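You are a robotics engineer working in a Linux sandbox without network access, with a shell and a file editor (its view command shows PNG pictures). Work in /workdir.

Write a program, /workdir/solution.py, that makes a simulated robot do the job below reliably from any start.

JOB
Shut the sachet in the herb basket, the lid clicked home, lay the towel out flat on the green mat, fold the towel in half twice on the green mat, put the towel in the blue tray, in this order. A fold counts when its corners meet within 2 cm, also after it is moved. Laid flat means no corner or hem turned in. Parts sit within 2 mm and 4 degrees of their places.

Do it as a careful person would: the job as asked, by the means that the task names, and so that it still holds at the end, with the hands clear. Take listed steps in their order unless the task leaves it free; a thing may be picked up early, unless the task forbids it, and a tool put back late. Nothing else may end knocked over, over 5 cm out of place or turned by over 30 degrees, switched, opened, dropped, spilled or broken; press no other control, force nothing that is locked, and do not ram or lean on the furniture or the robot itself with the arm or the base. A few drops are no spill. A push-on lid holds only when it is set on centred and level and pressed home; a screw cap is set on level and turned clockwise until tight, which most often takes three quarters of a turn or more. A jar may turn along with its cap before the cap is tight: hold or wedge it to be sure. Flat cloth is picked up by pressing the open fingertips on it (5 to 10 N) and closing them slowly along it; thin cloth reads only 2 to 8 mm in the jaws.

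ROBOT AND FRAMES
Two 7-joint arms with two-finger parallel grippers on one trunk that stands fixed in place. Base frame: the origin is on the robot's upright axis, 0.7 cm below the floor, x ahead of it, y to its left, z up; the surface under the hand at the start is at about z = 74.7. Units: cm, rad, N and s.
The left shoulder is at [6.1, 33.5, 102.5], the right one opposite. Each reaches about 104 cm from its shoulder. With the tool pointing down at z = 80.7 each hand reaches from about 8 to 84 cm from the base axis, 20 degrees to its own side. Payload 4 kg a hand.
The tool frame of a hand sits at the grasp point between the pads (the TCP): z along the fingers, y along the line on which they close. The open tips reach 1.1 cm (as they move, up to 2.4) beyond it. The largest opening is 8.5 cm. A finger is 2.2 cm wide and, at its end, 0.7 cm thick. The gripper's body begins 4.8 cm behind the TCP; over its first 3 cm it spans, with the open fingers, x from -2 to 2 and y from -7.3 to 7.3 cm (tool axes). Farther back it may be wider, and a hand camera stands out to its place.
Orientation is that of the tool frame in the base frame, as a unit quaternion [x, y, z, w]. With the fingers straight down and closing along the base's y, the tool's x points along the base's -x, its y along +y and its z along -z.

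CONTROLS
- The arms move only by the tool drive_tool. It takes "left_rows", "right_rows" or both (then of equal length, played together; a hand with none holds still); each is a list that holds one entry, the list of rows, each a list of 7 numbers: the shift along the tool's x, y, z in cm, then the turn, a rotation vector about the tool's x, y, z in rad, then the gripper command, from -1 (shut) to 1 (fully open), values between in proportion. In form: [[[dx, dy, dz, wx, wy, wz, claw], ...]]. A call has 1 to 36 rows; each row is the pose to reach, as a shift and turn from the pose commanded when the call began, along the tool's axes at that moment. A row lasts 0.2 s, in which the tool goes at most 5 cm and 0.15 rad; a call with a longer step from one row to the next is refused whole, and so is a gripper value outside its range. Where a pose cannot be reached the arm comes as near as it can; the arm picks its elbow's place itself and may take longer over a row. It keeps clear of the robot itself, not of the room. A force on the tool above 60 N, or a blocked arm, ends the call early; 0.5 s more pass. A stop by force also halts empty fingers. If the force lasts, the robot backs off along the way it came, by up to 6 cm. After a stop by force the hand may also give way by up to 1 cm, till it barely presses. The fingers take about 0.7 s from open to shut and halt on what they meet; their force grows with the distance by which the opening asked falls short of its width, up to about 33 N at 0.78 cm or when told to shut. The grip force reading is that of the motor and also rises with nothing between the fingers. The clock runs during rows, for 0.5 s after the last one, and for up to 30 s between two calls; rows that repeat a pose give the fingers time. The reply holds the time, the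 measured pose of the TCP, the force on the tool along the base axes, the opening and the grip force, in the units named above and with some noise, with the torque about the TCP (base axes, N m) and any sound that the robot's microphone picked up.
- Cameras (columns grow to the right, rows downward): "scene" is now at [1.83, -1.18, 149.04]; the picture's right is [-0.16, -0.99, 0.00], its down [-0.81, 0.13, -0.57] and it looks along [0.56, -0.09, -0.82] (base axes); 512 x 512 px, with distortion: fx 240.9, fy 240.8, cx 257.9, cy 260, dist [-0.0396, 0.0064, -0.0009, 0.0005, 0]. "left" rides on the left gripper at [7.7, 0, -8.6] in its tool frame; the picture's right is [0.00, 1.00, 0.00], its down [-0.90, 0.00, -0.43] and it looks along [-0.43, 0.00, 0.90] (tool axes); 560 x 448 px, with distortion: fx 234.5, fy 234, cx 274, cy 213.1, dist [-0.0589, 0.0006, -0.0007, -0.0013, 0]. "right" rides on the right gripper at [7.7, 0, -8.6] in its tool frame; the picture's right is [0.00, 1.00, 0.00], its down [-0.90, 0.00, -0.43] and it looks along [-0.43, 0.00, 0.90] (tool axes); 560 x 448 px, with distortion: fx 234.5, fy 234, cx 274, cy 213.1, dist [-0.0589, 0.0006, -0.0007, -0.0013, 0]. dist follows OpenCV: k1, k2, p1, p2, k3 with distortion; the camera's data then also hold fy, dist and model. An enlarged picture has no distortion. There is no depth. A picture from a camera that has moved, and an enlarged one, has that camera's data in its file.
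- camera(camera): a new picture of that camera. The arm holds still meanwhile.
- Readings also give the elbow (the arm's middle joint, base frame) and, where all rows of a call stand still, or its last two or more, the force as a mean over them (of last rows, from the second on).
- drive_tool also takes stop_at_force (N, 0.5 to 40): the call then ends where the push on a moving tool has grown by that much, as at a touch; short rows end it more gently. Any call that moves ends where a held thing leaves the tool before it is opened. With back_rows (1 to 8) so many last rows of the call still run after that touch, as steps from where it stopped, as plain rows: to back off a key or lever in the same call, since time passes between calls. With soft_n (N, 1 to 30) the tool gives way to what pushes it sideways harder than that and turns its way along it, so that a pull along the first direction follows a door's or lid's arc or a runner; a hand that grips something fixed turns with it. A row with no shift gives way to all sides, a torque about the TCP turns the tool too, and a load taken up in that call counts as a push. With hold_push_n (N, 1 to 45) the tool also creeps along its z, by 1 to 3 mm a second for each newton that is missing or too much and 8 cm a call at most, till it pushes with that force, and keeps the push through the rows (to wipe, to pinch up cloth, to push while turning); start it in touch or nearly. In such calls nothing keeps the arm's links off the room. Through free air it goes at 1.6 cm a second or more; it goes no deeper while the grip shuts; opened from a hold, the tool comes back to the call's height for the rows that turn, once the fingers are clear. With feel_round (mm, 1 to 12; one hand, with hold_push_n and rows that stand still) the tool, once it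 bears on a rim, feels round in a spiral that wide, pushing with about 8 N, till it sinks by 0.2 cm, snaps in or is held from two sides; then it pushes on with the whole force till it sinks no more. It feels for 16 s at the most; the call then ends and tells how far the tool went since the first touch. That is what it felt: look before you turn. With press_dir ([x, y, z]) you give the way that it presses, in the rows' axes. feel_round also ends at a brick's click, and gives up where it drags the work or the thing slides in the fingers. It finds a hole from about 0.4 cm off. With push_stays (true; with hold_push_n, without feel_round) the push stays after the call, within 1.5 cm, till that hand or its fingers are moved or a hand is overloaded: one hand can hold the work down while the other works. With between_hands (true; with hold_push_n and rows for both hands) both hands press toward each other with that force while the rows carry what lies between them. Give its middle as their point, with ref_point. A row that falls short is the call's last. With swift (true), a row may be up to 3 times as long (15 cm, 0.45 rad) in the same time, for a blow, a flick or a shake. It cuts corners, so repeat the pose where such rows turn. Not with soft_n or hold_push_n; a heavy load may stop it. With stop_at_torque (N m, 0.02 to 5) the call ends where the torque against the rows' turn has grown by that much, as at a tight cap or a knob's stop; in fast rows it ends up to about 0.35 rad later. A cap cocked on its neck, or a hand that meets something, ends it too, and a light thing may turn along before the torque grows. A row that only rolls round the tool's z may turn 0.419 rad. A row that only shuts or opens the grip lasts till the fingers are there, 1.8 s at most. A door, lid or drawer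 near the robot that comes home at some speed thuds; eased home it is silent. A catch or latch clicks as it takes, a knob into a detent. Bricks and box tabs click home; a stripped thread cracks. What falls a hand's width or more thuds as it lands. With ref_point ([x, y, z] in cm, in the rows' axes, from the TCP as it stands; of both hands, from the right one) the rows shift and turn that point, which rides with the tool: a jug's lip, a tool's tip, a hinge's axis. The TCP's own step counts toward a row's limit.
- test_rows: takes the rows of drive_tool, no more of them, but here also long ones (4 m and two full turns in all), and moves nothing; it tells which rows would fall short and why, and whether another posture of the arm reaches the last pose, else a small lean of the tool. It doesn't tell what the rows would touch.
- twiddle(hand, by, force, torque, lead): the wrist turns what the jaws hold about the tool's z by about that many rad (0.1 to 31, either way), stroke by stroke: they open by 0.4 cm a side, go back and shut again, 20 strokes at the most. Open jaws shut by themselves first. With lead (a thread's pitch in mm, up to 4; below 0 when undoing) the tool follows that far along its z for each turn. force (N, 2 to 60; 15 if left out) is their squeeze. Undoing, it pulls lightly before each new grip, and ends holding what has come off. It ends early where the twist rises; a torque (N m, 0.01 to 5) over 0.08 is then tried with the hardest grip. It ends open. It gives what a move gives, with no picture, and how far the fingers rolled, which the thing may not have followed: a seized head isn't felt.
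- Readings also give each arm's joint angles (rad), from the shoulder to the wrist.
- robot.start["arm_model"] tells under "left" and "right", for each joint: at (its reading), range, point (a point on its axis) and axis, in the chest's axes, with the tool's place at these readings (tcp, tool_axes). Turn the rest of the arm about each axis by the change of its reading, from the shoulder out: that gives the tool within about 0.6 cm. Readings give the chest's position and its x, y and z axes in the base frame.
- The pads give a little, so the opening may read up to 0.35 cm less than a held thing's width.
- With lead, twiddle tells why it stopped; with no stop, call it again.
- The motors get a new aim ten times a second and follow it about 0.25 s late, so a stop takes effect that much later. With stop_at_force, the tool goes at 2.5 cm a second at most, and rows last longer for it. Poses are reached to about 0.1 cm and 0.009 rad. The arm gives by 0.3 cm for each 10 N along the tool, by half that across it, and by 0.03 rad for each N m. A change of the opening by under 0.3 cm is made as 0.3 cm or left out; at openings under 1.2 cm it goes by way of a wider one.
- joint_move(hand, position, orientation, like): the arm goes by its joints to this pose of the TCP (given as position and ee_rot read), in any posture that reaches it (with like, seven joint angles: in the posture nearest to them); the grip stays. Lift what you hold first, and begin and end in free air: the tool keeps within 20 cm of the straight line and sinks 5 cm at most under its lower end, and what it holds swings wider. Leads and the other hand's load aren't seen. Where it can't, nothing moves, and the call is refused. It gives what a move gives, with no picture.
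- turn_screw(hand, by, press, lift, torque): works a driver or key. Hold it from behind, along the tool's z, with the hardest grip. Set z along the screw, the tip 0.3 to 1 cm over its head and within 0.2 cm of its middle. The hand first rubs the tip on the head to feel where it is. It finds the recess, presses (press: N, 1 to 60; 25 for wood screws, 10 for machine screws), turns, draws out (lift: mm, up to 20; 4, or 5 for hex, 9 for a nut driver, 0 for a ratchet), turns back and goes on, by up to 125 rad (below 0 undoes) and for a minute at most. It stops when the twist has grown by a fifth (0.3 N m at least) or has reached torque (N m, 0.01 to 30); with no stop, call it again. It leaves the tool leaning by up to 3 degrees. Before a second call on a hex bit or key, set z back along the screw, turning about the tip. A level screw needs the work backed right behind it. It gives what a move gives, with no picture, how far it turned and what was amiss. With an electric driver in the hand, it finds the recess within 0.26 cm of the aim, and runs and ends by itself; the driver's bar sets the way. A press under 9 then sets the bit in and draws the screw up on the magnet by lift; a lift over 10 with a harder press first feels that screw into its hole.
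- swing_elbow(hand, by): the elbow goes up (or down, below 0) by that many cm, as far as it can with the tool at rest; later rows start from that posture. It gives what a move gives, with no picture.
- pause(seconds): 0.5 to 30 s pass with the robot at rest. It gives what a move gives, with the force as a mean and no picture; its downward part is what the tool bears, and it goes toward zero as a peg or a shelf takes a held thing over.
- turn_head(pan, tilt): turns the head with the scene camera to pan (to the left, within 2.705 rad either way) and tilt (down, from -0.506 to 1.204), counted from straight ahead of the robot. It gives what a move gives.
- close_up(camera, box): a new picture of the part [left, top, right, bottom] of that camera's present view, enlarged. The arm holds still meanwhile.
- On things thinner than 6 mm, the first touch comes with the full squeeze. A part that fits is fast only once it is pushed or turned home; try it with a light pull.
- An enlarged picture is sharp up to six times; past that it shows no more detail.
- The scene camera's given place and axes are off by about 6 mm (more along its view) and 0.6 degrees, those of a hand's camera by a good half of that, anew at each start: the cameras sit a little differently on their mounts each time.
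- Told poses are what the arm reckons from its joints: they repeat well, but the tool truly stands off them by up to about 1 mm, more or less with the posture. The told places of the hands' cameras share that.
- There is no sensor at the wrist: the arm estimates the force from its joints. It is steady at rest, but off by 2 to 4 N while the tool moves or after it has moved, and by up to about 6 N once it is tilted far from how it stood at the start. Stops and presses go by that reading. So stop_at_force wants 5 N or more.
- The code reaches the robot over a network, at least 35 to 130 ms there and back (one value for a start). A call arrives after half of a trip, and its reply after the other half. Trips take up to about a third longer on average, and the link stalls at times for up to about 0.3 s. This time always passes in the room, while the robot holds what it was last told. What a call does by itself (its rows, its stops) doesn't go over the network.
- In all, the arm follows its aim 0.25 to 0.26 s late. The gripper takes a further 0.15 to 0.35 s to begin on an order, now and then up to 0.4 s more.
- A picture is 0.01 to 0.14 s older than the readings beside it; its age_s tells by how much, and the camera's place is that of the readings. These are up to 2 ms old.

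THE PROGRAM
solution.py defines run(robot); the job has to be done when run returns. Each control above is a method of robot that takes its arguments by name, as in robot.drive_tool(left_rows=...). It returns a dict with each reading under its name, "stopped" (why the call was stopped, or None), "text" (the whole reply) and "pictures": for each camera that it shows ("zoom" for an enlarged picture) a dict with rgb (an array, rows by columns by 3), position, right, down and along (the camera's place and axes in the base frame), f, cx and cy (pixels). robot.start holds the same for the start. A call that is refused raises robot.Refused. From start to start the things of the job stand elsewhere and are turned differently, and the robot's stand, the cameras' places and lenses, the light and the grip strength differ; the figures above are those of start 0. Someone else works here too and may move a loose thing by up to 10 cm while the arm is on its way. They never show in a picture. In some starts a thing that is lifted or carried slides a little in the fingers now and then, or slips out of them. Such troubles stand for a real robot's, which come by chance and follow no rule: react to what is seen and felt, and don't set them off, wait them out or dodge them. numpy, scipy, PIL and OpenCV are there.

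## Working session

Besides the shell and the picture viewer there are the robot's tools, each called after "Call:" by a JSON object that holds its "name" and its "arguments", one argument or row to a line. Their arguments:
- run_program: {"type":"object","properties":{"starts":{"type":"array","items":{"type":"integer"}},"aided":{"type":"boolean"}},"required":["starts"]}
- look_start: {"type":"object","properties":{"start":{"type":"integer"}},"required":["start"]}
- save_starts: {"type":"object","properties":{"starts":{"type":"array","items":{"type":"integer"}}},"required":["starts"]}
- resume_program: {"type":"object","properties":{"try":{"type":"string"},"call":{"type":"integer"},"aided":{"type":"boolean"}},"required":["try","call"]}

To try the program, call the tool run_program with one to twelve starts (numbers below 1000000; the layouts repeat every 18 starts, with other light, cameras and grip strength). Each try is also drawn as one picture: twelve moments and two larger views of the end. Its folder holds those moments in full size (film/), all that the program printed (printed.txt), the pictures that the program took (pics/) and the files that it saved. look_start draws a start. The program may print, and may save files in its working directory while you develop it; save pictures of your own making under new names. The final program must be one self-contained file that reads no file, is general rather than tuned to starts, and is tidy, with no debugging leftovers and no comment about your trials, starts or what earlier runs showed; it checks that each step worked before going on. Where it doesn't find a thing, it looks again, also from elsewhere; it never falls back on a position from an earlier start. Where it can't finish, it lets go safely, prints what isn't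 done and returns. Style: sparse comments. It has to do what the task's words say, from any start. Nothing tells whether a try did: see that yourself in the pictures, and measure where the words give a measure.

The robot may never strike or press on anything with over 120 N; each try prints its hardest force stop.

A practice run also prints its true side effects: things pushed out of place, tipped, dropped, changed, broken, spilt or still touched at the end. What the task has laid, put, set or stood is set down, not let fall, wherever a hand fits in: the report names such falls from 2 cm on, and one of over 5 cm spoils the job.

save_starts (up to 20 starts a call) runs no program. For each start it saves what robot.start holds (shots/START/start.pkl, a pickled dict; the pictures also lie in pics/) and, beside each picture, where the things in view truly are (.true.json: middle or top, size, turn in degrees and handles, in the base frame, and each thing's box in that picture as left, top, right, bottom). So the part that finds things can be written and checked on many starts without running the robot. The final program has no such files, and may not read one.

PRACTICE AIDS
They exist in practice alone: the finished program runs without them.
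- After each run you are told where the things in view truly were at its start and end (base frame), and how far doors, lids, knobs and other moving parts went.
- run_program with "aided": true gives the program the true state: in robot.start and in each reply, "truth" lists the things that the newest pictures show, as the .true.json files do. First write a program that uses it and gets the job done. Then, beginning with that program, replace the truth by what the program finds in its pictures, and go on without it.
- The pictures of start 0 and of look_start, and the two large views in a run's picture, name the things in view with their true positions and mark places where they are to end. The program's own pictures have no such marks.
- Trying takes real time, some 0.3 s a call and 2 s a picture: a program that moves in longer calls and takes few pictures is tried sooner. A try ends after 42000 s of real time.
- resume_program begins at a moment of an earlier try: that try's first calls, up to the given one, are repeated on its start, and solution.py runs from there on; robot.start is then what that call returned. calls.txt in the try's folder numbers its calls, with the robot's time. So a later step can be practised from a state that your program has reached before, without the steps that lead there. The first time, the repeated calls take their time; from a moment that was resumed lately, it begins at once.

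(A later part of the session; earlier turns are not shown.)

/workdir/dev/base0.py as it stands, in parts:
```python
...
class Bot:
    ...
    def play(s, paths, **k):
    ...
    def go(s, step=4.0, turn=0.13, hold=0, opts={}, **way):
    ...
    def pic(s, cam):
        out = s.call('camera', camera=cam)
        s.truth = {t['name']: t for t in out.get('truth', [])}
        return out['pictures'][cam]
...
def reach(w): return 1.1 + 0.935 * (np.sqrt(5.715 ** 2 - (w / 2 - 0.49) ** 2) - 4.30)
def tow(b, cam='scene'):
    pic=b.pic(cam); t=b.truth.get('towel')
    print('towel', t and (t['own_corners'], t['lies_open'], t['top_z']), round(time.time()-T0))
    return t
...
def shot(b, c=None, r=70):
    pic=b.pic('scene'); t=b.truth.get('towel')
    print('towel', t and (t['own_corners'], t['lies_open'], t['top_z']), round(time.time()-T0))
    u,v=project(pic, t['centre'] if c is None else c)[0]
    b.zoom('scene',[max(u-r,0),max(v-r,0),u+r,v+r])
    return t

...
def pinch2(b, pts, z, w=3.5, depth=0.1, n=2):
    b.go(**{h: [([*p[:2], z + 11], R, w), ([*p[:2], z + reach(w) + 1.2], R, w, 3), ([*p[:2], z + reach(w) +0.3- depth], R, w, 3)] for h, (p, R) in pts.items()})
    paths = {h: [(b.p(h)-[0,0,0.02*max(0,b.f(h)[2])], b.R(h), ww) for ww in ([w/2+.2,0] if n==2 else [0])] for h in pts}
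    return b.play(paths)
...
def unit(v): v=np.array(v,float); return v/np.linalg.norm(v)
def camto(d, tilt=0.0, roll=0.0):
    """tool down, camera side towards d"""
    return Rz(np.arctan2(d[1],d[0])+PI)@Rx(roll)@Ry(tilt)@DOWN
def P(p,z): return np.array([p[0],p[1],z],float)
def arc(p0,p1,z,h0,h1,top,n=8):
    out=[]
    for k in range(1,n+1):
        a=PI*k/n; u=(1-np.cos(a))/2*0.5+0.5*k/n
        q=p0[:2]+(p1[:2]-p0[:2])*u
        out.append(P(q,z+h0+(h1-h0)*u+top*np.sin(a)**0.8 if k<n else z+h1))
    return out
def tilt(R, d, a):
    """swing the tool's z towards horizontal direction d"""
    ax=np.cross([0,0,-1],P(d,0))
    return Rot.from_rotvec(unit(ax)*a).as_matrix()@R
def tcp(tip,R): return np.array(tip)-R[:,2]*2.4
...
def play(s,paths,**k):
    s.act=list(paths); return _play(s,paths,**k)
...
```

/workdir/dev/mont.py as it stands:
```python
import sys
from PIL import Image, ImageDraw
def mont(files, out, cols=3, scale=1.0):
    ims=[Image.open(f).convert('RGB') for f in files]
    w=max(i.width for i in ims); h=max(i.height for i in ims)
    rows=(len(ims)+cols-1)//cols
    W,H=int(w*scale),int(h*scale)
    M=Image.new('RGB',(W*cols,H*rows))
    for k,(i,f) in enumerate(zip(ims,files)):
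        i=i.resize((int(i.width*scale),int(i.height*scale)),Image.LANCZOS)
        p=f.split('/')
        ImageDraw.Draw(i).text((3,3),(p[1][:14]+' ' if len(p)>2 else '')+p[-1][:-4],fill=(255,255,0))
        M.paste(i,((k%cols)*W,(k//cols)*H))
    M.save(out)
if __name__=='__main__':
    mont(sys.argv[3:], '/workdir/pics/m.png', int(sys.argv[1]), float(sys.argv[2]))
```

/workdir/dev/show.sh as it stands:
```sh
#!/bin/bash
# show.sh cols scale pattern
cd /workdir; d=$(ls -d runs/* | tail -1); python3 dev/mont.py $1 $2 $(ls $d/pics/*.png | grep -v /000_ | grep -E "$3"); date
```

Call:
{"name": "resume_program", "arguments": {
  "try": "007_start0",
  "call": 39,
  "aided": true
}}

```text
start 0: the program ran to its end; ended at 112 s after 29 calls; force stops 0; side effects: none; picture: runs/010_start0/film.png
truly, at the start (base frame, cm): herb sachet middle [60.9, -36.9, 76.7], turned -93.0 degrees; basket lid middle [61.1, -29.1, 76.5], turned -93.0 degrees; towel middle [52.4, 12.3, 77.1], its own corners [[62.6, 17.8, 77.7], [58.8, 6.2, 75.0], [58.5, 8.2, 75.6], [40.7, 23.3, 75.0]], 26% lying open; green mat top [67.2, -9.9, 74.7], turned -93.0 degrees; return tray top [48.0, -36.0, 75.1], turned -93.0 degrees; blue tray middle [48.0, -36.0, 76.5], turned -93.0 degrees; herb basket middle [60.8, -44.3, 77.3], turned -93.0 degrees
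truly, at the end (base frame, cm): herb sachet middle [60.9, -36.9, 76.7], turned -93.0 degrees; basket lid middle [61.1, -29.1, 76.5], turned -93.0 degrees; towel middle [42.8, -35.8, 77.0], its own corners [[36.8, -27.2, 76.7], [36.5, -24.9, 75.4], [36.7, -28.1, 75.4], [42.6, -29.6, 75.7]], 22% lying open; green mat top [67.2, -9.9, 74.7], turned -93.0 degrees; return tray top [48.0, -36.0, 75.1], turned -93.0 degrees; blue tray middle [48.0, -36.0, 76.5], turned -93.0 degrees; herb basket middle [60.8, -44.3, 77.3], turned -93.0 degrees
towel ([[41.3, -9.7, 75.1], [40.6, -9.9, 75.7], [40.9, 29.6, 76.4], [41.7, 29.9, 75.0]], 0.5, 76.8) 1
#2 t=76.5 | L [46.86, -9.88, 89.45] F[1.1, 1.7, -0.7] o=3.53 g=0.0 | R [35.02, -49.95, 100.05] F[-0.2, 0.2, -1.7] o=3.53 g=0.2 
#3 t=78.7 | L [47.07, -7.87, 77.64] F[-2.5, 1.5, 6.4] o=3.53 g=0.3 
#4 t=80.8 | L [47.19, -7.85, 77.68] F[-0.5, 1.5, 10.0] o=0.8 g=29.5 
towel ([[43.0, -10.7, 75.0], [42.3, -11.2, 75.5], [40.1, 27.9, 76.4], [40.9, 28.3, 75.0]], 0.48, 77.9) 23
#6 t=85.0 | L [46.28, 25.84, 79.04] F[-1.1, 0.6, 4.0] o=0.72 g=26.7 
towel ([[42.9, 21.8, 78.7], [42.0, 22.2, 79.7], [40.0, 27.8, 76.6], [40.8, 28.2, 75.4]], 0.25, 80.9) 57
towel ([[42.9, 21.8, 78.7], [42.0, 22.2, 79.8], [40.0, 27.8, 76.6], [40.8, 28.2, 75.4]], 0.25, 80.9) 59
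#10 t=86.9 | L [46.23, 25.93, 79.44] F[0.7, 0.4, 0.2] o=5.97 g=0.1 
towel ([[40.7, 28.2, 77.7], [40.2, 30.1, 78.6], [39.9, 27.9, 75.9], [40.8, 28.3, 75.0]], 0.26, 79.2) 70
#13 t=88.9 | L [46.3, 34.97, 95.48] F[-1.3, -1.0, 0.2] o=5.97 g=0.0 
towel ([[40.5, 28.4, 76.9], [39.9, 30.7, 75.2], [39.8, 27.9, 75.5], [40.8, 28.3, 75.0]], 0.27, 78.9) 77
#16 t=90.6 | L [35.04, 49.94, 100.05] F[-0.8, 1.2, 0.8] o=5.97 g=0.1 
#17 t=95.5 | R [47.27, 19.68, 78.56] F[-0.4, -0.5, -1.5] o=8.51 g=0.1 
#18 t=100.1 | R [47.33, 19.88, 78.32] F[-0.9, -0.8, 8.6] o=2.05 g=32.2 
towel ([[41.5, 27.3, 76.6], [40.9, 29.8, 75.6], [41.5, 27.0, 75.5], [42.3, 27.6, 75.0]], 0.2, 79.6) 119
towel ([[41.5, 27.3, 76.6], [40.9, 29.8, 75.6], [41.5, 27.0, 75.5], [42.3, 27.6, 75.0]], 0.2, 79.6) 120
#22 t=101.8 | R [47.25, 19.68, 89.61] F[0.2, -0.1, 1.0] o=1.98 g=29.3 
towel ([[42.7, 27.5, 85.1], [42.5, 29.6, 83.2], [43.8, 26.7, 82.8], [44.9, 27.0, 82.2]], 0.15, 90.9) 137
#25 t=107.1 | R [44.02, -36.01, 79.29] F[-2.0, -3.1, 10.1] o=1.98 g=28.9 
towel ([[38.3, -28.7, 77.0], [37.6, -26.4, 75.4], [38.5, -29.4, 75.4], [42.9, -28.4, 75.4]], 0.18, 80.6) 185
#27 t=111.9 | R [34.87, -50.06, 109.78] F[-0.4, -0.4, -0.6] o=8.51 g=0.1 
towel ([[36.8, -27.2, 76.7], [36.5, -24.9, 75.4], [36.7, -28.1, 75.4], [42.6, -29.6, 75.7]], 0.22, 80.1) 211
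```

```bash
/workdir/dev/show.sh 4 0.8 '0[6-9]._(zoom|right|left)'
```

```text
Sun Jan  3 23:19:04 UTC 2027
```

View /workdir/pics/m.png

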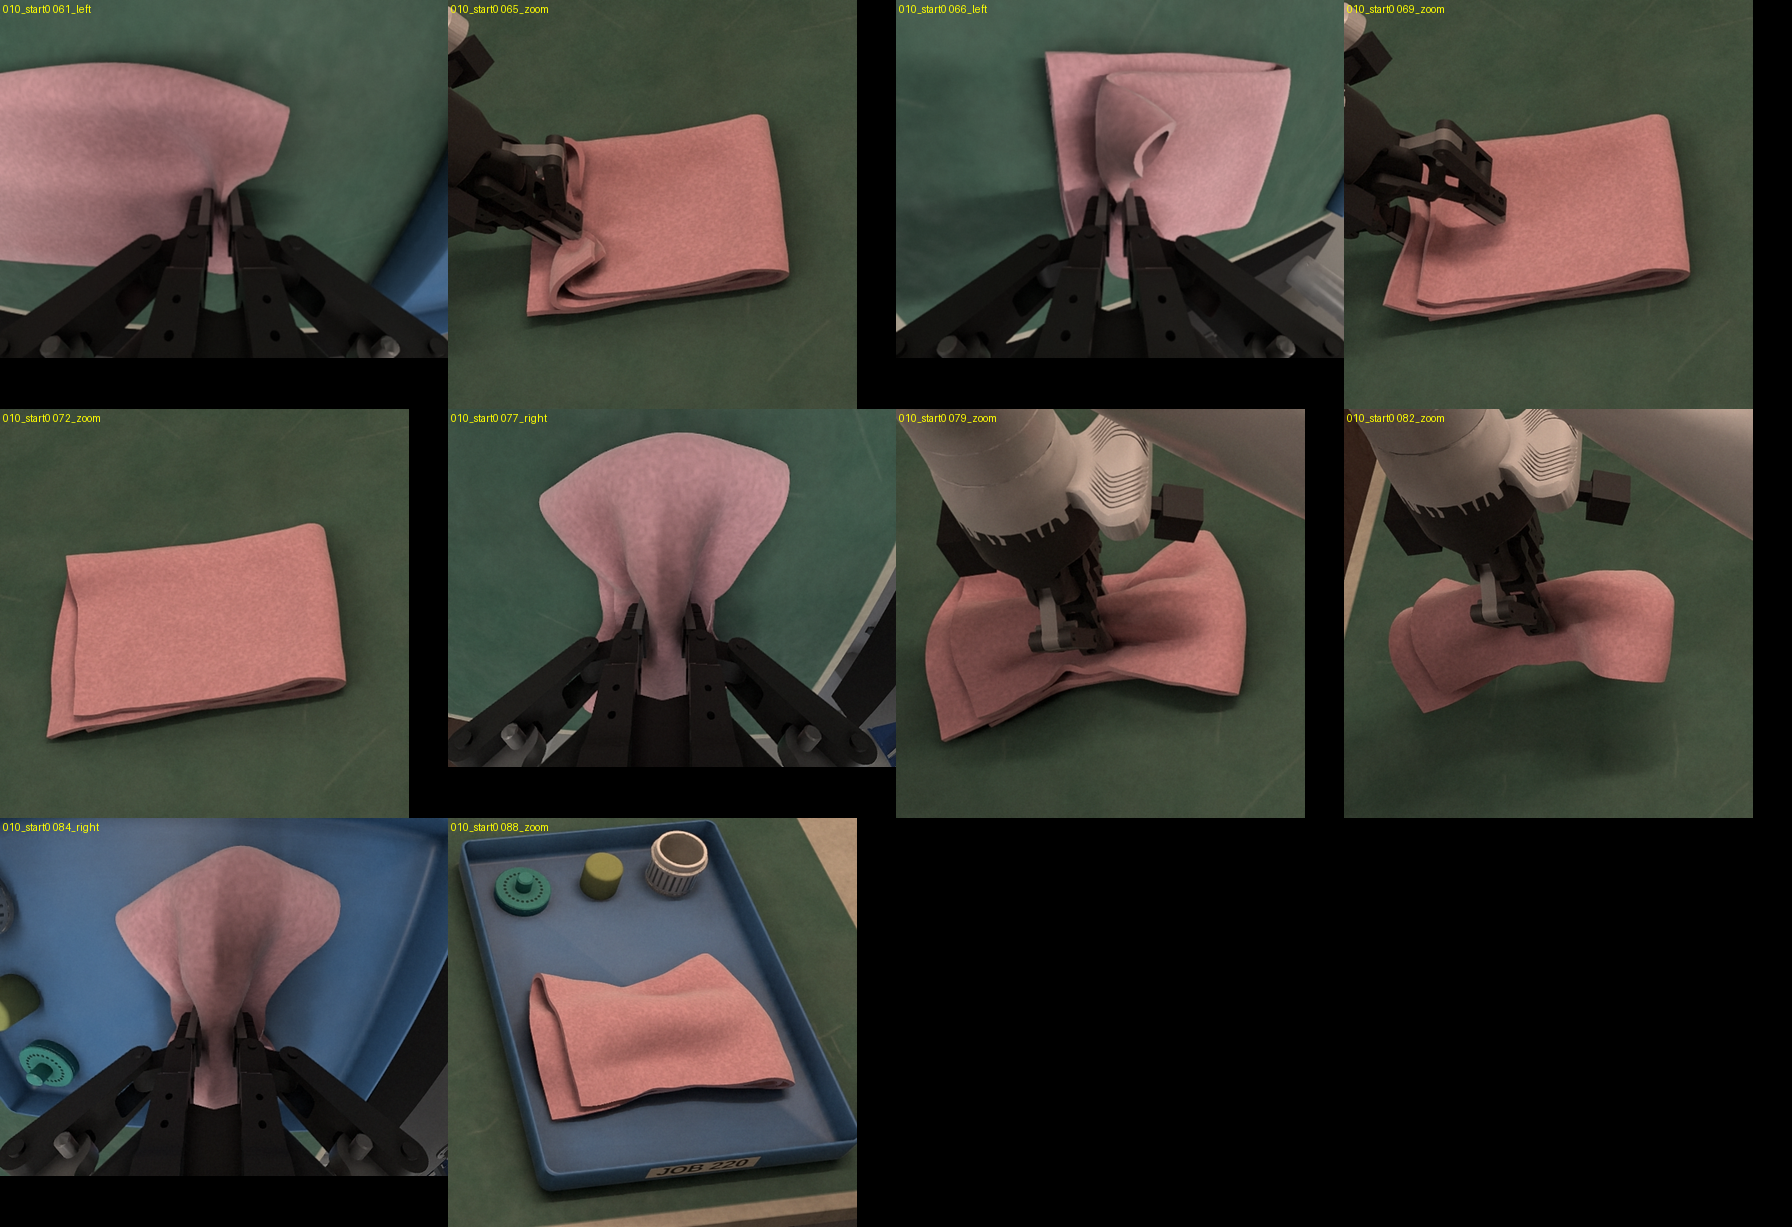

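```bash
cd /workdir; cat >> dev/base0.py <<'E'
def rel(b,tag):
    t=b.truth['towel']; C=np.array(t['own_corners']); k=np.argmin(C[:,2]) if tag=='' else 3
    print(tag,'rel',np.round(C-C[k],1).tolist(),'top',t['top_z'])
E
cat > dev/e10.py <<'E'
def run(robot):
    b = Bot(robot)
    z=74.7
    t=tow(b); rel(b,'before')
    c=np.array([40.3,28.3])+OFF
    R=camto(CAM)
    b.go(right=[(P(c,z+12),R,W),(P(c,z+reach(W)+2.4),R,W,3)])
    b.play({'right':[(b.p('right'),R,W)]*3+[(b.p('right'),R,w) for w in (W-1.5,W-3,W-4.5,0)]},hold_push_n=7)
    shot(b,r=35); rel(b,'pinched')
    b.go(right=[(b.p('right')+[0,-5,12],),(b.p('right')+[0,-25,19],)],step=3)
    shot(b,r=45); rel(b,'lifted')
    p=b.p('right')
    b.go(right=[(P(p+[0,8,0],z+15),),(P(p+[0,20,0],z+5),)],step=3)
    b.go(right=[(b.p('right')-[0,0,1],None,8.5,2),(b.p('right')+[0,-5,18],)])
    shot(b,r=35); rel(b,'after')
E
(cat dev/base0.py; echo "OFF=[5,-4.5]; CAM=[0,-1]; W=8.5"; cat dev/e10.py) > solution.py; tail -15 runs/010_start0/calls.txt | tr '\n' ';'
```

```text
54 89.0 s close_up;55 90.6 s drive_tool;56 95.5 s drive_tool;57 100.1 s drive_tool;58 100.1 s camera;59 100.2 s camera;60 100.2 s close_up;61 101.8 s drive_tool;62 101.9 s camera;63 102.0 s close_up;64 107.1 s drive_tool;65 107.2 s camera;66 111.9 s drive_tool;67 111.9 s camera;68 112.0 s close_up;
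```

Call:
{"name": "resume_program", "arguments": {
  "try": "010_start0",
  "call": 55,
  "aided": true
}}

```text
start 0: the program ran to its end; ended at 109 s after 12 calls; force stops 0; side effects: none; picture: runs/011_start0/film.png
truly, at the start (base frame, cm): herb sachet middle [60.9, -36.9, 76.7], turned -93.0 degrees; basket lid middle [61.1, -29.1, 76.5], turned -93.0 degrees; towel middle [52.4, 12.3, 77.1], its own corners [[62.6, 17.8, 77.7], [58.8, 6.2, 75.0], [58.5, 8.2, 75.6], [40.7, 23.3, 75.0]], 26% lying open; green mat top [67.2, -9.9, 74.7], turned -93.0 degrees; return tray top [48.0, -36.0, 75.1], turned -93.0 degrees; blue tray middle [48.0, -36.0, 76.5], turned -93.0 degrees; herb basket middle [60.8, -44.3, 77.3], turned -93.0 degrees
truly, at the end (base frame, cm): herb sachet middle [60.9, -36.9, 76.7], turned -93.0 degrees; basket lid middle [61.1, -29.1, 76.5], turned -93.0 degrees; towel middle [46.1, 15.1, 77.0], its own corners [[41.2, 23.5, 77.1], [41.1, 25.6, 75.7], [42.8, 22.3, 76.0], [43.7, 22.8, 75.4]], 21% lying open; green mat top [67.2, -9.9, 74.7], turned -93.0 degrees; return tray top [48.0, -36.0, 75.1], turned -93.0 degrees
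towel ([[40.5, 28.4, 76.9], [39.9, 30.7, 75.2], [39.8, 27.9, 75.5], [40.8, 28.3, 75.0]], 0.27, 78.9) 77
before rel [[-0.3, 0.1, 1.9], [-0.9, 2.4, 0.2], [-1.0, -0.4, 0.5], [0.0, 0.0, 0.0]] top 78.9
#2 t=96.5 | R [45.25, 23.75, 78.09] F[-1.5, -0.8, -1.1] o=8.51 g=0.2 
#3 t=100.6 | R [45.42, 23.92, 78.24] F[-1.5, -1.0, 8.7] o=2.01 g=32.1 
towel ([[42.2, 27.7, 76.6], [41.7, 30.2, 76.0], [43.0, 27.6, 75.3], [43.7, 28.2, 75.0]], 0.2, 79.9) 117
pinched rel [[-1.5, -0.5, 1.6], [-2.0, 2.0, 1.0], [-0.7, -0.6, 0.3], [0.0, 0.0, 0.0]] top 79.9
#6 t=103.9 | R [45.26, -1.18, 96.64] F[-0.6, 0.5, -0.5] o=1.86 g=28.2 
towel ([[42.1, 2.5, 94.9], [41.1, 4.8, 94.4], [43.3, 2.8, 92.8], [44.5, 3.5, 92.2]], 0.13, 98.2) 148
lifted rel [[-2.4, -1.0, 2.7], [-3.4, 1.3, 2.2], [-1.2, -0.7, 0.6], [0.0, 0.0, 0.0]] top 98.2
#9 t=106.5 | R [45.42, 18.85, 79.72] F[0.8, -2.6, 0.9] o=1.86 g=28.1 
#10 t=108.5 | R [45.42, 13.77, 97.64] F[-2.0, 0.1, -0.7] o=8.51 g=0.0 
towel ([[41.3, 23.5, 77.1], [41.1, 25.6, 75.7], [42.8, 22.3, 76.0], [43.7, 22.8, 75.4]], 0.21, 80.7) 182
after rel [[-2.4, 0.7, 1.7], [-2.6, 2.8, 0.3], [-0.9, -0.5, 0.6], [0.0, 0.0, 0.0]] top 80.7
```

```bash
cd /workdir; (cat dev/base0.py; echo "OFF=[5.5,-4.5]; CAM=[1,0]; W=7.5"; cat dev/e10.py) > solution.py
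```

```text
(no output)
```

Call:
{"name": "resume_program", "arguments": {
  "try": "010_start0",
  "call": 55,
  "aided": true
}}

```text
start 0: the program ran to its end; ended at 111 s after 12 calls; force stops 0; side effects: none; picture: runs/012_start0/film.png
truly, at the start (base frame, cm): herb sachet middle [60.9, -36.9, 76.7], turned -93.0 degrees; basket lid middle [61.1, -29.1, 76.5], turned -93.0 degrees; towel middle [52.4, 12.3, 77.1], its own corners [[62.6, 17.8, 77.7], [58.8, 6.2, 75.0], [58.5, 8.2, 75.6], [40.7, 23.3, 75.0]], 26% lying open; green mat top [67.2, -9.9, 74.7], turned -93.0 degrees; return tray top [48.0, -36.0, 75.1], turned -93.0 degrees; blue tray middle [48.0, -36.0, 76.5], turned -93.0 degrees; herb basket middle [60.8, -44.3, 77.3], turned -93.0 degrees
truly, at the end (base frame, cm): herb sachet middle [60.9, -36.9, 76.7], turned -93.0 degrees; basket lid middle [61.1, -29.1, 76.5], turned -93.0 degrees; towel middle [47.4, 15.0, 76.5], its own corners [[40.2, 23.1, 76.3], [40.3, 25.3, 75.0], [40.9, 20.8, 75.0], [42.3, 18.2, 75.0]], 25% lying open; green mat top [67.2, -9.9, 74.7], turned -93.0 degrees; return tray top [48.0, -36.0, 75.1], turned -93.0 degrees
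towel ([[40.5, 28.4, 76.9], [39.9, 30.7, 75.2], [39.8, 27.9, 75.5], [40.8, 28.3, 75.0]], 0.27, 78.9) 1
before rel [[-0.3, 0.1, 1.9], [-0.9, 2.4, 0.2], [-1.0, -0.4, 0.5], [0.0, 0.0, 0.0]] top 78.9
#2 t=96.5 | R [45.68, 23.76, 78.49] F[-0.3, -1.4, -1.2] o=7.52 g=0.2 
#3 t=100.5 | R [45.9, 23.85, 78.34] F[-0.6, -0.4, 8.4] o=1.82 g=30.0 
towel ([[41.5, 27.5, 76.5], [40.6, 29.7, 75.0], [40.3, 26.6, 75.6], [41.2, 27.1, 75.0]], 0.23, 79.3) 40
pinched rel [[0.3, 0.4, 1.5], [-0.6, 2.6, 0.0], [-0.9, -0.5, 0.6], [0.0, 0.0, 0.0]] top 79.3
#6 t=104.5 | R [45.98, -1.02, 96.72] F[-0.6, -0.5, -0.1] o=1.75 g=26.9 
towel ([[41.6, 2.4, 94.5], [40.0, 3.2, 91.2], [40.6, 1.3, 92.3], [41.3, 0.3, 90.4]], 0.1, 97.7) 67
lifted rel [[0.3, 2.1, 4.1], [-1.3, 2.9, 0.8], [-0.7, 1.0, 1.9], [0.0, 0.0, 0.0]] top 97.7
#9 t=108.0 | R [45.98, 18.83, 79.75] F[-1.8, -0.3, 0.7] o=1.75 g=26.2 
#10 t=110.7 | R [45.94, 13.88, 97.66] F[-0.3, 0.0, 0.8] o=8.51 g=0.0 
towel ([[40.2, 23.1, 76.3], [40.3, 25.3, 75.0], [40.9, 20.8, 75.0], [42.3, 18.2, 75.0]], 0.25, 79.4) 100
after rel [[-2.1, 4.9, 1.3], [-2.0, 7.1, 0.0], [-1.4, 2.6, 0.0], [0.0, 0.0, 0.0]] top 79.4
```

```bash
cd /workdir; python3 dev/mont.py 3 0.7 $(ls runs/011*/pics/*zoom.png | tail -3) $(ls runs/012*/pics/*zoom.png | tail -3)
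```

```text
(no output)
```

View /workdir/pics/m.png

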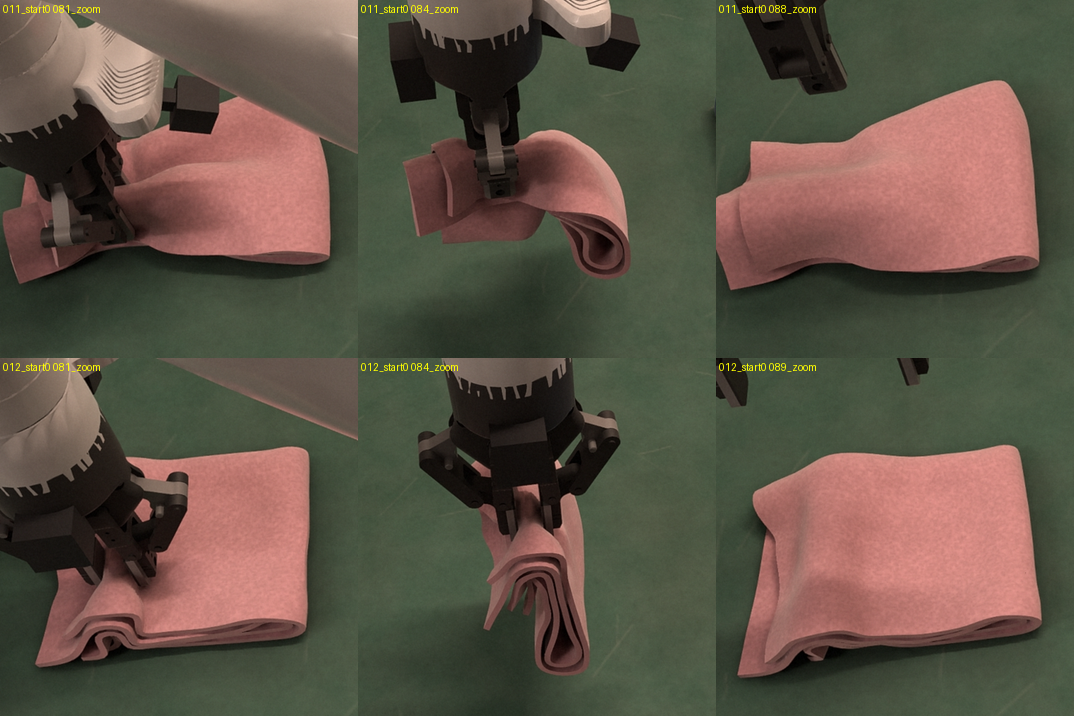

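```bash
cd /workdir; cat > dev/e11.py <<'E'
def run(robot):
    b = Bot(robot)
    z=74.7
    t=tow(b); rel(b,'before'); print(t['corners'])
    c=np.array([47.0,8.6+IN])
    R=tilt(camto([1,0]),[0,1],TILT)
    b.go(right=[(P(c,z+12),R,W),(P(c,z+reach(W)+2.4),R,W,3)])
    b.play({'right':[(b.p('right'),R,W)]*3+[(b.p('right'),R,w) for w in (W-1.5,W-3,W-4.2,0)]},hold_push_n=7)
    shot(b,r=35); rel(b,'pinched')
    b.go(right=[(b.p('right')+[0,4,10],),(P([47,12],z+22),)],step=3)
    t=shot(b,r=45); rel(b,'lifted')
    p=b.p('right'); low=min(c[2] for c in t['own_corners'])-z-0.5
    H=22-low
    b.go(right=[(P(p,z+H+1),),(P(p+[0,-7,0],z+H-3),),(P(p+[0,-7-(H-7.5)*1.1,0],z+4.3),)],step=2.5)
    tow(b); rel(b,'laid')
    b.go(right=[(b.p('right')-[0,2,0.3],None,7.5,2),(b.p('right')+[0,-2,8],),(b.p('right')+[0,-15,18],)])
    shot(b,r=35); rel(b,'after')
E
(cat dev/base0.py; echo "IN=2.2; TILT=0.17; W=6.5"; cat dev/e11.py) > solution.py
```

```text
(no output)
```

Call:
{"name": "resume_program", "arguments": {
  "try": "010_start0",
  "call": 55,
  "aided": true
}}

```text
start 0: the program ran to its end; ended at 109 s after 13 calls; force stops 0; side effects: none; picture: runs/013_start0/film.png
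truly, at the start (base frame, cm): herb sachet middle [60.9, -36.9, 76.7], turned -93.0 degrees; basket lid middle [61.1, -29.1, 76.5], turned -93.0 degrees; towel middle [52.4, 12.3, 77.1], its own corners [[62.6, 17.8, 77.7], [58.8, 6.2, 75.0], [58.5, 8.2, 75.6], [40.7, 23.3, 75.0]], 26% lying open; green mat top [67.2, -9.9, 74.7], turned -93.0 degrees; return tray top [48.0, -36.0, 75.1], turned -93.0 degrees; blue tray middle [48.0, -36.0, 76.5], turned -93.0 degrees; herb basket middle [60.8, -44.3, 77.3], turned -93.0 degrees
truly, at the end (base frame, cm): herb sachet middle [60.9, -36.9, 76.7], turned -93.0 degrees; basket lid middle [61.1, -29.1, 76.5], turned -93.0 degrees; towel middle [47.0, -3.6, 76.1], its own corners [[40.0, 3.9, 76.8], [40.9, 7.3, 75.6], [37.9, 4.1, 75.7], [41.5, 6.6, 75.1]], 26% lying open; green mat top [67.2, -9.9, 74.7], turned -93.0 degrees; return tray top [48.0, -36.0, 75.1], turned -93.0 degrees; blue tray middle [48.0, -36.0, 76.5], turned -93.0 degrees; herb basket middle [60.8, -44.3, 77.3], turned -93.0 degrees
towel ([[40.5, 28.4, 76.9], [39.9, 30.7, 75.2], [39.8, 27.9, 75.5], [40.8, 28.3, 75.0]], 0.27, 78.9) 1
before rel [[-0.3, 0.1, 1.9], [-0.9, 2.4, 0.2], [-1.0, -0.4, 0.5], [0.0, 0.0, 0.0]] top 78.9
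[[39.9, 30.7, 75.2], [40.4, 9.2, 76.3], [55.2, 10.5, 75.5], [54.7, 28.4, 76.3]]
#2 t=95.8 | R [46.93, 10.67, 78.73] F[-0.8, -0.4, -1.1] o=6.65 g=0.2 
#3 t=99.9 | R [47.09, 11.18, 77.94] F[-1.4, 1.4, 7.4] o=0.91 g=32.9 
towel ([[40.3, 26.5, 76.9], [39.9, 29.4, 75.2], [39.9, 26.5, 75.5], [40.8, 26.9, 75.0]], 0.25, 79.2) 31
pinched rel [[-0.5, -0.4, 1.9], [-0.9, 2.5, 0.2], [-0.9, -0.4, 0.5], [0.0, 0.0, 0.0]] top 79.2
#6 t=102.3 | R [47.02, 11.96, 96.16] F[-0.5, -0.1, -0.2] o=0.87 g=31.4 
towel ([[39.7, 15.5, 80.2], [40.4, 15.6, 76.3], [38.2, 14.7, 78.7], [40.8, 13.1, 75.3]], 0.08, 96.6) 51
lifted rel [[-1.1, 2.4, 4.9], [-0.4, 2.5, 1.0], [-2.6, 1.6, 3.4], [0.0, 0.0, 0.0]] top 96.6
#9 t=106.6 | R [46.93, -10.86, 78.99] F[-1.5, -0.7, 0.8] o=0.87 g=31.1 
towel ([[40.0, 4.2, 76.8], [40.9, 7.6, 75.6], [37.9, 4.4, 75.7], [41.5, 7.0, 75.1]], 0.25, 80.3) 84
laid rel [[-1.5, -2.8, 1.7], [-0.6, 0.6, 0.5], [-3.6, -2.6, 0.6], [0.0, 0.0, 0.0]] top 80.3
#11 t=109.2 | R [46.99, -25.88, 96.98] F[-1.9, -0.3, -0.2] o=7.52 g=0.0 
towel ([[40.0, 3.9, 76.8], [40.9, 7.3, 75.6], [37.9, 4.1, 75.7], [41.5, 6.6, 75.1]], 0.26, 80.0) 93
after rel [[-1.5, -2.7, 1.7], [-0.6, 0.7, 0.5], [-3.6, -2.5, 0.6], [0.0, 0.0, 0.0]] top 80.0
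```

```bash
cd /workdir; (cat dev/base0.py; echo "IN=4.8; TILT=0.001; W=7.0"; cat dev/e11.py) > solution.py
```

```text
(no output)
```

Call:
{"name": "resume_program", "arguments": {
  "try": "010_start0",
  "call": 55,
  "aided": true
}}

```text
start 0: the program ran to its end; ended at 110 s after 13 calls; force stops 0; side effects: none; picture: runs/014_start0/film.png
truly, at the start (base frame, cm): herb sachet middle [60.9, -36.9, 76.7], turned -93.0 degrees; basket lid middle [61.1, -29.1, 76.5], turned -93.0 degrees; towel middle [52.4, 12.3, 77.1], its own corners [[62.6, 17.8, 77.7], [58.8, 6.2, 75.0], [58.5, 8.2, 75.6], [40.7, 23.3, 75.0]], 26% lying open; green mat top [67.2, -9.9, 74.7], turned -93.0 degrees; return tray top [48.0, -36.0, 75.1], turned -93.0 degrees; blue tray middle [48.0, -36.0, 76.5], turned -93.0 degrees; herb basket middle [60.8, -44.3, 77.3], turned -93.0 degrees
truly, at the end (base frame, cm): herb sachet middle [60.9, -36.9, 76.7], turned -93.0 degrees; basket lid middle [61.1, -29.1, 76.5], turned -93.0 degrees; towel middle [47.3, -3.3, 76.0], its own corners [[39.6, 4.4, 76.7], [41.4, 8.1, 75.0], [40.0, 4.8, 75.7], [40.6, 5.0, 75.0]], 27% lying open; green mat top [67.2, -9.9, 74.7], turned -93.0 degrees; return tray top [48.0, -36.0, 75.1], turned -93.0 degrees; blue tray middle [48.0, -36.0, 76.5], turned -93.0 degrees; herb basket middle [60.8, -44.3, 77.3], turned -93.0 degrees
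towel ([[40.5, 28.4, 76.9], [39.9, 30.7, 75.2], [39.8, 27.9, 75.5], [40.8, 28.3, 75.0]], 0.27, 78.9) 1
before rel [[-0.3, 0.1, 1.9], [-0.9, 2.4, 0.2], [-1.0, -0.4, 0.5], [0.0, 0.0, 0.0]] top 78.9
[[39.9, 30.7, 75.2], [40.4, 9.2, 76.3], [55.2, 10.5, 75.5], [54.7, 28.4, 76.3]]
#2 t=96.0 | R [46.91, 13.31, 78.63] F[1.2, -1.2, -1.4] o=6.99 g=0.2 
#3 t=100.7 | R [47.02, 13.59, 78.29] F[-1.9, 0.4, 8.7] o=1.75 g=30.0 
towel ([[40.8, 26.3, 77.0], [40.1, 28.7, 75.3], [40.1, 25.9, 75.5], [41.0, 26.2, 75.0]], 0.22, 79.2) 31
pinched rel [[-0.2, 0.1, 2.0], [-0.9, 2.5, 0.3], [-0.9, -0.3, 0.5], [0.0, 0.0, 0.0]] top 79.2
#6 t=103.0 | R [46.88, 11.89, 95.96] F[-1.4, 0.2, -0.7] o=1.63 g=25.4 
towel ([[39.5, 14.8, 82.8], [41.2, 14.8, 78.3], [40.9, 13.2, 80.1], [41.2, 11.5, 79.1]], 0.09, 96.5) 49
lifted rel [[-1.7, 3.3, 3.7], [0.0, 3.3, -0.8], [-0.3, 1.7, 1.0], [0.0, 0.0, 0.0]] top 96.5
#9 t=106.0 | R [47.02, -7.57, 79.08] F[-0.6, 1.2, 1.9] o=1.63 g=25.1 
towel ([[39.6, 4.5, 76.7], [41.3, 8.1, 75.0], [40.0, 4.8, 75.7], [40.6, 5.1, 75.0]], 0.22, 79.6) 70
laid rel [[-1.0, -0.6, 1.7], [0.7, 3.0, 0.0], [-0.6, -0.3, 0.7], [0.0, 0.0, 0.0]] top 79.6
#11 t=109.4 | R [47.04, -22.5, 96.94] F[-1.3, 1.0, 1.5] o=7.56 g=0.0 
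towel ([[39.6, 4.4, 76.7], [41.4, 8.1, 75.0], [40.0, 4.8, 75.7], [40.6, 5.0, 75.0]], 0.27, 78.5) 80
after rel [[-1.0, -0.6, 1.7], [0.8, 3.1, 0.0], [-0.6, -0.2, 0.7], [0.0, 0.0, 0.0]] top 78.5
```

```bash
cd /workdir; python3 dev/mont.py 3 0.7 $(ls runs/013*/pics/*zoom.png | tail -3) $(ls runs/014*/pics/*zoom.png | tail -3)
```

```text
(no output)
```

View /workdir/pics/m.png

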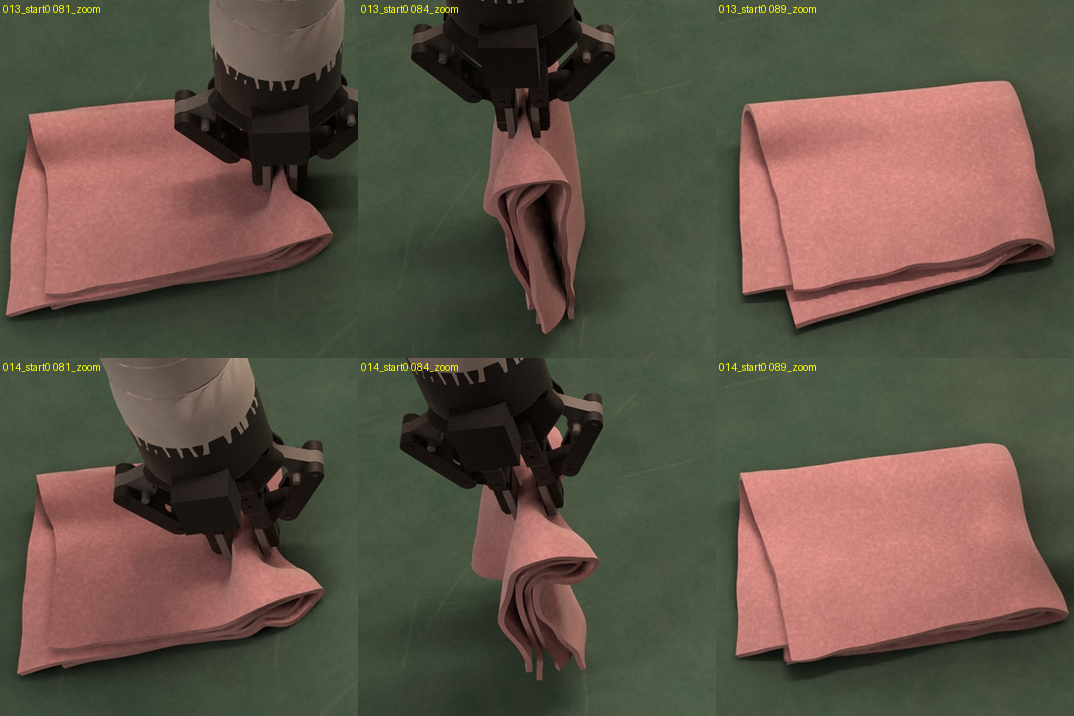

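```bash
cd /workdir; cat > dev/e12.py <<'E'
def run(robot):
    b = Bot(robot)
    z=74.7
    t=tow(b)
    C=np.array(t['own_corners'])[:,:2]
    e=unit(C[2]-C[1]); n=unit(C[0]-C[1]+C[3]-C[2])
    R={'left':camto(e),'right':camto(-e)}
    pinch2(b, {'left': (C[2]-e*1.7+n*1.3, R['left']), 'right': (C[1]+e*1.7+n*1.3, R['right'])}, z, depth=0.15)
    t=tow(b); C=np.array(t['own_corners'])[:,:2]
    end={'left':C[3]-e*1.7+e*1.15-n*2.4,'right':C[0]+e*1.7+e*1.15-n*2.4}
    way={}
    for h in end:
        Rs=[tilt(R[h],-n,0.001+0.35*max(0,(k-1)/6)) for k in range(8)]
        way[h]=[(tcp(p,r),r) for p,r in zip(arc(b.p(h),end[h],z,0.2,1.8,10),Rs)]
    b.go(**way,step=3)
    tow(b)
    b.go(**{h:[(b.p(h)+[0,0,0.3],None,4.5,2),(b.p(h)+P(n*3,2),),(b.p(h)+P(n*3,12),R[h])] for h in end})
    t=tow(b)
    C=np.array(t['own_corners'])[:,:2]
    B=(C[2]+C[3])/2; A=(C[0]+C[1])/2
    e=unit(A-B); n=-np.array([e[1],-e[0]])
    R=camto(n)
    b.go(right=([35,-50,100],),left=(P(A+n*5,z+12),R))
    pinch2(b, {'left': (A+n*5-e*2.2, R)}, z, w=3.6, depth=0.0)
    t=tow(b)
    if b.last['left_opening']<0.6: return
    C=np.array(t['own_corners'])[:,:2]; B=(C[2]+C[3])/2
    W=arc(b.p('left'),B+n*5+e*3.5,z,0.2,2.8,14)
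    Rs=[tilt(R,e,0.001+0.35*max(0,(k-1)/6)) for k in range(8)]
    b.go(left=[(tcp(p,r),r) for p,r in zip(W,Rs)],step=3)
    tow(b)
    b.go(left=[(b.p('left')+[0,0,0.5],None,6,3),(b.p('left')+P(-e*7,0.5),),(b.p('left')+P(-e*9,16),R),([35,50,100],)])
    t=shot(b,r=35); rel(b,'folded'); print(t['corners'])
    b.go(right=[([47,12,z+14],camto([1,0]),7)])
E
cat dev/base0.py dev/e12.py > solution.py; sed -n 28,32p runs/007_start0/calls.txt
```

```text
28 55.5 s drive_tool
29 55.5 s camera
30 55.6 s close_up
31 59.1 s drive_tool
32 65.5 s drive_tool
```

Call:
{"name": "resume_program", "arguments": {
  "try": "007_start0",
  "call": 30,
  "aided": true
}}

```text
start 0: the program ran to its end; ended at 82 s after 12 calls; force stops 0; side effects: face towel is still touched; picture: runs/015_start0/film.png
truly, at the start (base frame, cm): herb sachet middle [60.9, -36.9, 76.7], turned -93.0 degrees; basket lid middle [61.1, -29.1, 76.5], turned -93.0 degrees; towel middle [52.4, 12.3, 77.1], its own corners [[62.6, 17.8, 77.7], [58.8, 6.2, 75.0], [58.5, 8.2, 75.6], [40.7, 23.3, 75.0]], 26% lying open; green mat top [67.2, -9.9, 74.7], turned -93.0 degrees; return tray top [48.0, -36.0, 75.1], turned -93.0 degrees; blue tray middle [48.0, -36.0, 76.5], turned -93.0 degrees; herb basket middle [60.8, -44.3, 77.3], turned -93.0 degrees
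truly, at the end (base frame, cm): herb sachet middle [60.9, -36.9, 76.7], turned -93.0 degrees; basket lid middle [61.1, -29.1, 76.5], turned -93.0 degrees; towel middle [47.3, 9.2, 75.4], its own corners [[41.6, -9.0, 75.0], [40.7, -9.8, 75.0], [40.8, 29.3, 76.1], [40.0, 28.4, 75.2]], 50% lying open; green mat top [67.2, -9.9, 74.7], turned -93.0 degrees; return tray top [48.0, -36.0, 75.1], turned -93.0 degrees; blue tray middle [48.0, -36.0, 76.5], turned -93.0 degrees; herb basket middle [60.8, -44.3, 77.3], turned -93.0 degrees
towel ([[39.5, -10.0, 75.2], [68.5, -9.5, 76.4], [69.0, 29.7, 75.3], [39.5, 29.8, 75.5]], 0.99, 76.4) 57
#2 t=59.2 | L [67.71, 27.96, 77.36] F[-1.5, -0.1, 5.6] o=3.53 g=0.6 | R [67.34, -7.82, 77.3] F[-1.1, -0.1, 3.7] o=3.53 g=0.3 
#3 t=65.1 | L [67.85, 27.93, 77.44] F[0.4, -0.4, 5.9] o=0.3 g=10.0 | R [67.36, -7.78, 77.35] F[-2.9, -0.7, 6.3] o=0.42 g=33.0 
towel ([[40.9, -10.1, 75.2], [67.3, -7.9, 77.7], [67.9, 29.7, 76.2], [40.5, 29.7, 75.5]], 0.97, 77.7) 86
#5 t=68.9 | L [41.85, 29.24, 78.43] F[-2.4, -1.5, 1.4] o=0.3 g=9.4 | R [42.4, -7.39, 78.48] F[-0.4, 0.2, 1.2] o=0.42 g=32.8 
towel ([[41.4, -10.1, 75.2], [42.3, -7.5, 78.8], [42.3, 31.0, 77.3], [40.4, 29.7, 75.6]], 0.51, 78.8) 108
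#7 t=74.7 | L [38.83, 29.18, 90.42] F[-0.3, -0.4, -2.6] o=4.52 g=0.1 | R [39.35, -7.46, 90.47] F[-1.8, 1.6, -1.8] o=4.48 g=0.1 
towel ([[41.3, -10.1, 75.1], [39.6, -8.8, 75.0], [41.2, 30.6, 76.1], [40.4, 29.7, 75.2]], 0.52, 76.6) 128
#9 t=77.9 | L [45.69, -9.42, 86.47] F[-1.2, 0.1, 1.4] o=4.52 g=0.1 | R [34.78, -49.99, 99.95] F[-1.3, 1.0, 0.1] o=4.48 g=0.1 
#10 t=79.8 | L [45.49, -7.35, 77.66] F[-1.9, 1.6, 7.7] o=3.61 g=0.0 
#11 t=82.0 | L [45.5, -7.56, 77.78] F[-0.5, -0.2, 11.3] o=0.46 g=21.2 
towel ([[41.6, -9.0, 75.0], [40.7, -9.8, 75.0], [40.8, 29.3, 76.1], [40.0, 28.4, 75.2]], 0.5, 76.9) 145
```

```bash
cd /workdir; cat > dev/e12.py <<'E'
def run(robot):
    b = Bot(robot)
    z=74.7
    t=tow(b)
    C=np.array(t['own_corners'])[:,:2]
    e=unit(C[2]-C[1]); n=unit(C[0]-C[1]+C[3]-C[2])
    R={'left':camto(e),'right':camto(-e)}
    pinch2(b, {'left': (C[2]-e*1.9+n*1.3, R['left']), 'right': (C[1]+e*1.9+n*1.3, R['right'])}, z, depth=0.25)
    t=tow(b); C=np.array(t['own_corners'])[:,:2]
    K={'left':3,'right':0}; S={'left':1,'right':-1}
    flap={h:29.6-(C[K[h]]-b.p(h)[:2])@n for h in K}; print(flap)
    for part in (slice(0,7),slice(7,8)):
        end={h:C[K[h]]-S[h]*e*1.9+e*1.15-n*(flap[h]-0.2-0.6*S[h]-0.4) for h in K}
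        way={}
        for h in end:
            Rs=[tilt(R[h],-n,0.001+0.35*max(0,(k-1)/6)) for k in range(8)]
            way[h]=[(tcp(p,r),r) for p,r in zip(arc(b.p(h),end[h],z,0.2,1.8,9),Rs)][part]
        b.go(**way,step=3)
        t=tow(b); C=np.array(t['own_corners'])[:,:2]
    b.pic('left');b.pic('right')
    b.go(**{h:[(b.p(h)+[0,0,0.3],None,4.5,1),(b.p(h)+P(n*3,2),),(b.p(h)+P(n*3,12),R[h])] for h in end})
    t=shot(b,r=55)
    C=np.array(t['own_corners'])[:,:2]
    B=(C[2]+C[3])/2; A=(C[0]+C[1])/2
    e=unit(A-B); n=-np.array([e[1],-e[0]])
    R=camto(n)
    b.go(right=([35,-50,100],),left=(P(A+n*5,z+12),R))
    pinch2(b, {'left': (C[0]+n*6-e*2.9, R)}, z, w=3.8, depth=0.0)
    t=tow(b)
    C=np.array(t['own_corners'])[:,:2]; B=C[3]
    flap=39.7-(b.p('left')[:2]-B)@e; print(flap)
    W=arc(b.p('left'),B+n*6+e*(flap-0.6),z,0.2,2.8,14)
    Rs=[tilt(R,e,0.001+0.35*max(0,(k-1)/6)) for k in range(8)]
    b.go(left=[(tcp(p,r),r) for p,r in zip(W,Rs)],step=3)
    tow(b,'left')
    b.go(left=[(b.p('left')+[0,0,0.5],None,6.5,2),(b.p('left')+P(-e*7,0.5),),(b.p('left')+P(-e*9,16),R),([35,50,100],)])
    t=shot(b,r=35); rel(b,'folded'); print(t['corners'])
    b.go(right=[([47,12,z+14],camto([1,-1]),8)])
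E
cat dev/base0.py dev/e12.py > solution.py
```

```text
(no output)
```

Call:
{"name": "resume_program", "arguments": {
  "try": "007_start0",
  "call": 30,
  "aided": true
}}

```text
start 0: the program ran to its end; ended at 93 s after 23 calls; force stops 0; side effects: none; picture: runs/016_start0/film.png
truly, at the start (base frame, cm): herb sachet middle [60.9, -36.9, 76.7], turned -93.0 degrees; basket lid middle [61.1, -29.1, 76.5], turned -93.0 degrees; towel middle [52.4, 12.3, 77.1], its own corners [[62.6, 17.8, 77.7], [58.8, 6.2, 75.0], [58.5, 8.2, 75.6], [40.7, 23.3, 75.0]], 26% lying open; green mat top [67.2, -9.9, 74.7], turned -93.0 degrees; return tray top [48.0, -36.0, 75.1], turned -93.0 degrees; blue tray middle [48.0, -36.0, 76.5], turned -93.0 degrees; herb basket middle [60.8, -44.3, 77.3], turned -93.0 degrees
truly, at the end (base frame, cm): herb sachet middle [60.9, -36.9, 76.7], turned -93.0 degrees; basket lid middle [61.1, -29.1, 76.5], turned -93.0 degrees; towel middle [46.0, 19.1, 76.1], its own corners [[36.8, 15.1, 75.9], [38.9, 29.9, 76.9], [38.9, 30.1, 76.1], [39.5, 29.5, 75.0]], 29% lying open; green mat top [67.2, -9.9, 74.7], turned -93.0 degrees
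towel ([[39.5, -10.0, 75.2], [68.5, -9.5, 76.4], [69.0, 29.7, 75.3], [39.5, 29.8, 75.5]], 0.99, 76.4) 1
#2 t=59.2 | L [67.73, 27.77, 77.34] F[-1.4, -0.2, 6.3] o=3.53 g=0.4 | R [67.34, -7.62, 77.29] F[-1.7, -0.1, 4.1] o=3.53 g=0.3 
#3 t=61.9 | L [67.67, 27.74, 77.42] F[-3.4, -0.8, 9.1] o=0.46 g=32.4 | R [67.39, -7.53, 77.35] F[-1.3, 0.2, 5.4] o=0.42 g=32.2 
towel ([[41.0, -9.7, 75.2], [67.4, -7.5, 77.8], [67.9, 29.3, 75.1], [41.0, 30.2, 75.6]], 0.95, 77.8) 23
{'left': np.float64(2.9474435472554994), 'right': np.float64(3.195779622453454)}
#5 t=65.3 | L [44.01, 29.31, 82.38] F[0.4, -2.8, -0.5] o=0.46 g=32.4 | R [45.27, -6.87, 82.62] F[-0.5, 2.9, 1.3] o=0.42 g=32.8 
towel ([[40.9, -9.6, 75.2], [45.1, -6.8, 83.0], [44.8, 30.9, 80.3], [40.9, 30.2, 75.5]], 0.5, 83.0) 45
#7 t=66.4 | L [41.86, 29.5, 78.79] F[-1.0, -2.1, 1.6] o=0.46 g=32.8 | R [43.35, -6.5, 78.82] F[-0.7, 3.7, 1.8] o=0.42 g=32.8 
towel ([[41.0, -9.5, 75.2], [43.2, -6.5, 79.2], [42.8, 31.0, 76.7], [40.1, 30.1, 75.5]], 0.51, 79.2) 53
#11 t=71.5 | L [38.76, 29.63, 90.74] F[-0.8, -0.8, -0.1] o=4.52 g=0.1 | R [40.29, -6.51, 90.7] F[0.1, -1.0, -0.3] o=4.52 g=0.0 
towel ([[41.1, -9.5, 75.1], [39.2, -8.2, 75.1], [39.2, 30.7, 76.3], [39.8, 30.2, 75.0]], 0.51, 76.7) 83
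#14 t=75.3 | L [45.4, -8.72, 86.94] F[-1.5, -1.3, 0.7] o=4.56 g=0.1 | R [34.95, -49.96, 100.04] F[-1.3, 1.7, -0.7] o=4.52 g=0.0 
#15 t=77.2 | L [47.01, -6.49, 77.59] F[1.0, 2.0, 8.0] o=3.84 g=0.6 
#16 t=79.4 | L [47.03, -6.69, 77.77] F[-1.4, 0.3, 9.5] o=0.42 g=32.9 
towel ([[41.8, -10.0, 75.1], [40.0, -9.2, 75.0], [39.2, 29.9, 76.3], [39.8, 29.3, 75.0]], 0.49, 76.9) 106
3.5953577777364814
#18 t=84.3 | L [45.65, 27.35, 79.4] F[-0.5, -0.9, 2.0] o=0.42 g=33.1 
towel ([[36.8, 15.1, 75.9], [39.0, 24.0, 76.9], [38.9, 30.0, 76.3], [39.5, 29.5, 75.0]], 0.29, 79.7) 134
#20 t=87.5 | L [35.14, 50.12, 99.89] F[1.4, -2.7, 0.9] o=6.57 g=0.0 
towel ([[36.8, 15.1, 75.9], [38.9, 29.9, 76.9], [38.9, 30.1, 76.1], [39.5, 29.5, 75.0]], 0.29, 79.8) 143
folded rel [[-2.7, -14.4, 0.9], [-0.6, 0.4, 1.9], [-0.6, 0.6, 1.1], [0.0, 0.0, 0.0]] top 79.8
[[38.9, 30.1, 76.1], [40.5, 7.0, 76.3], [54.5, 11.3, 76.0], [53.5, 30.0, 76.3]]
#23 t=93.0 | R [47.12, 11.96, 88.79] F[-0.8, -1.7, -0.7] o=8.13 g=0.0
```

```bash
cd /workdir; dev/show.sh 3 0.7 '0[4-9]._(zoom|right|left)'; tail -1 runs/016*/calls.txt
```

```text
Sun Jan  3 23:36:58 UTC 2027
53 93.0 s drive_tool
```

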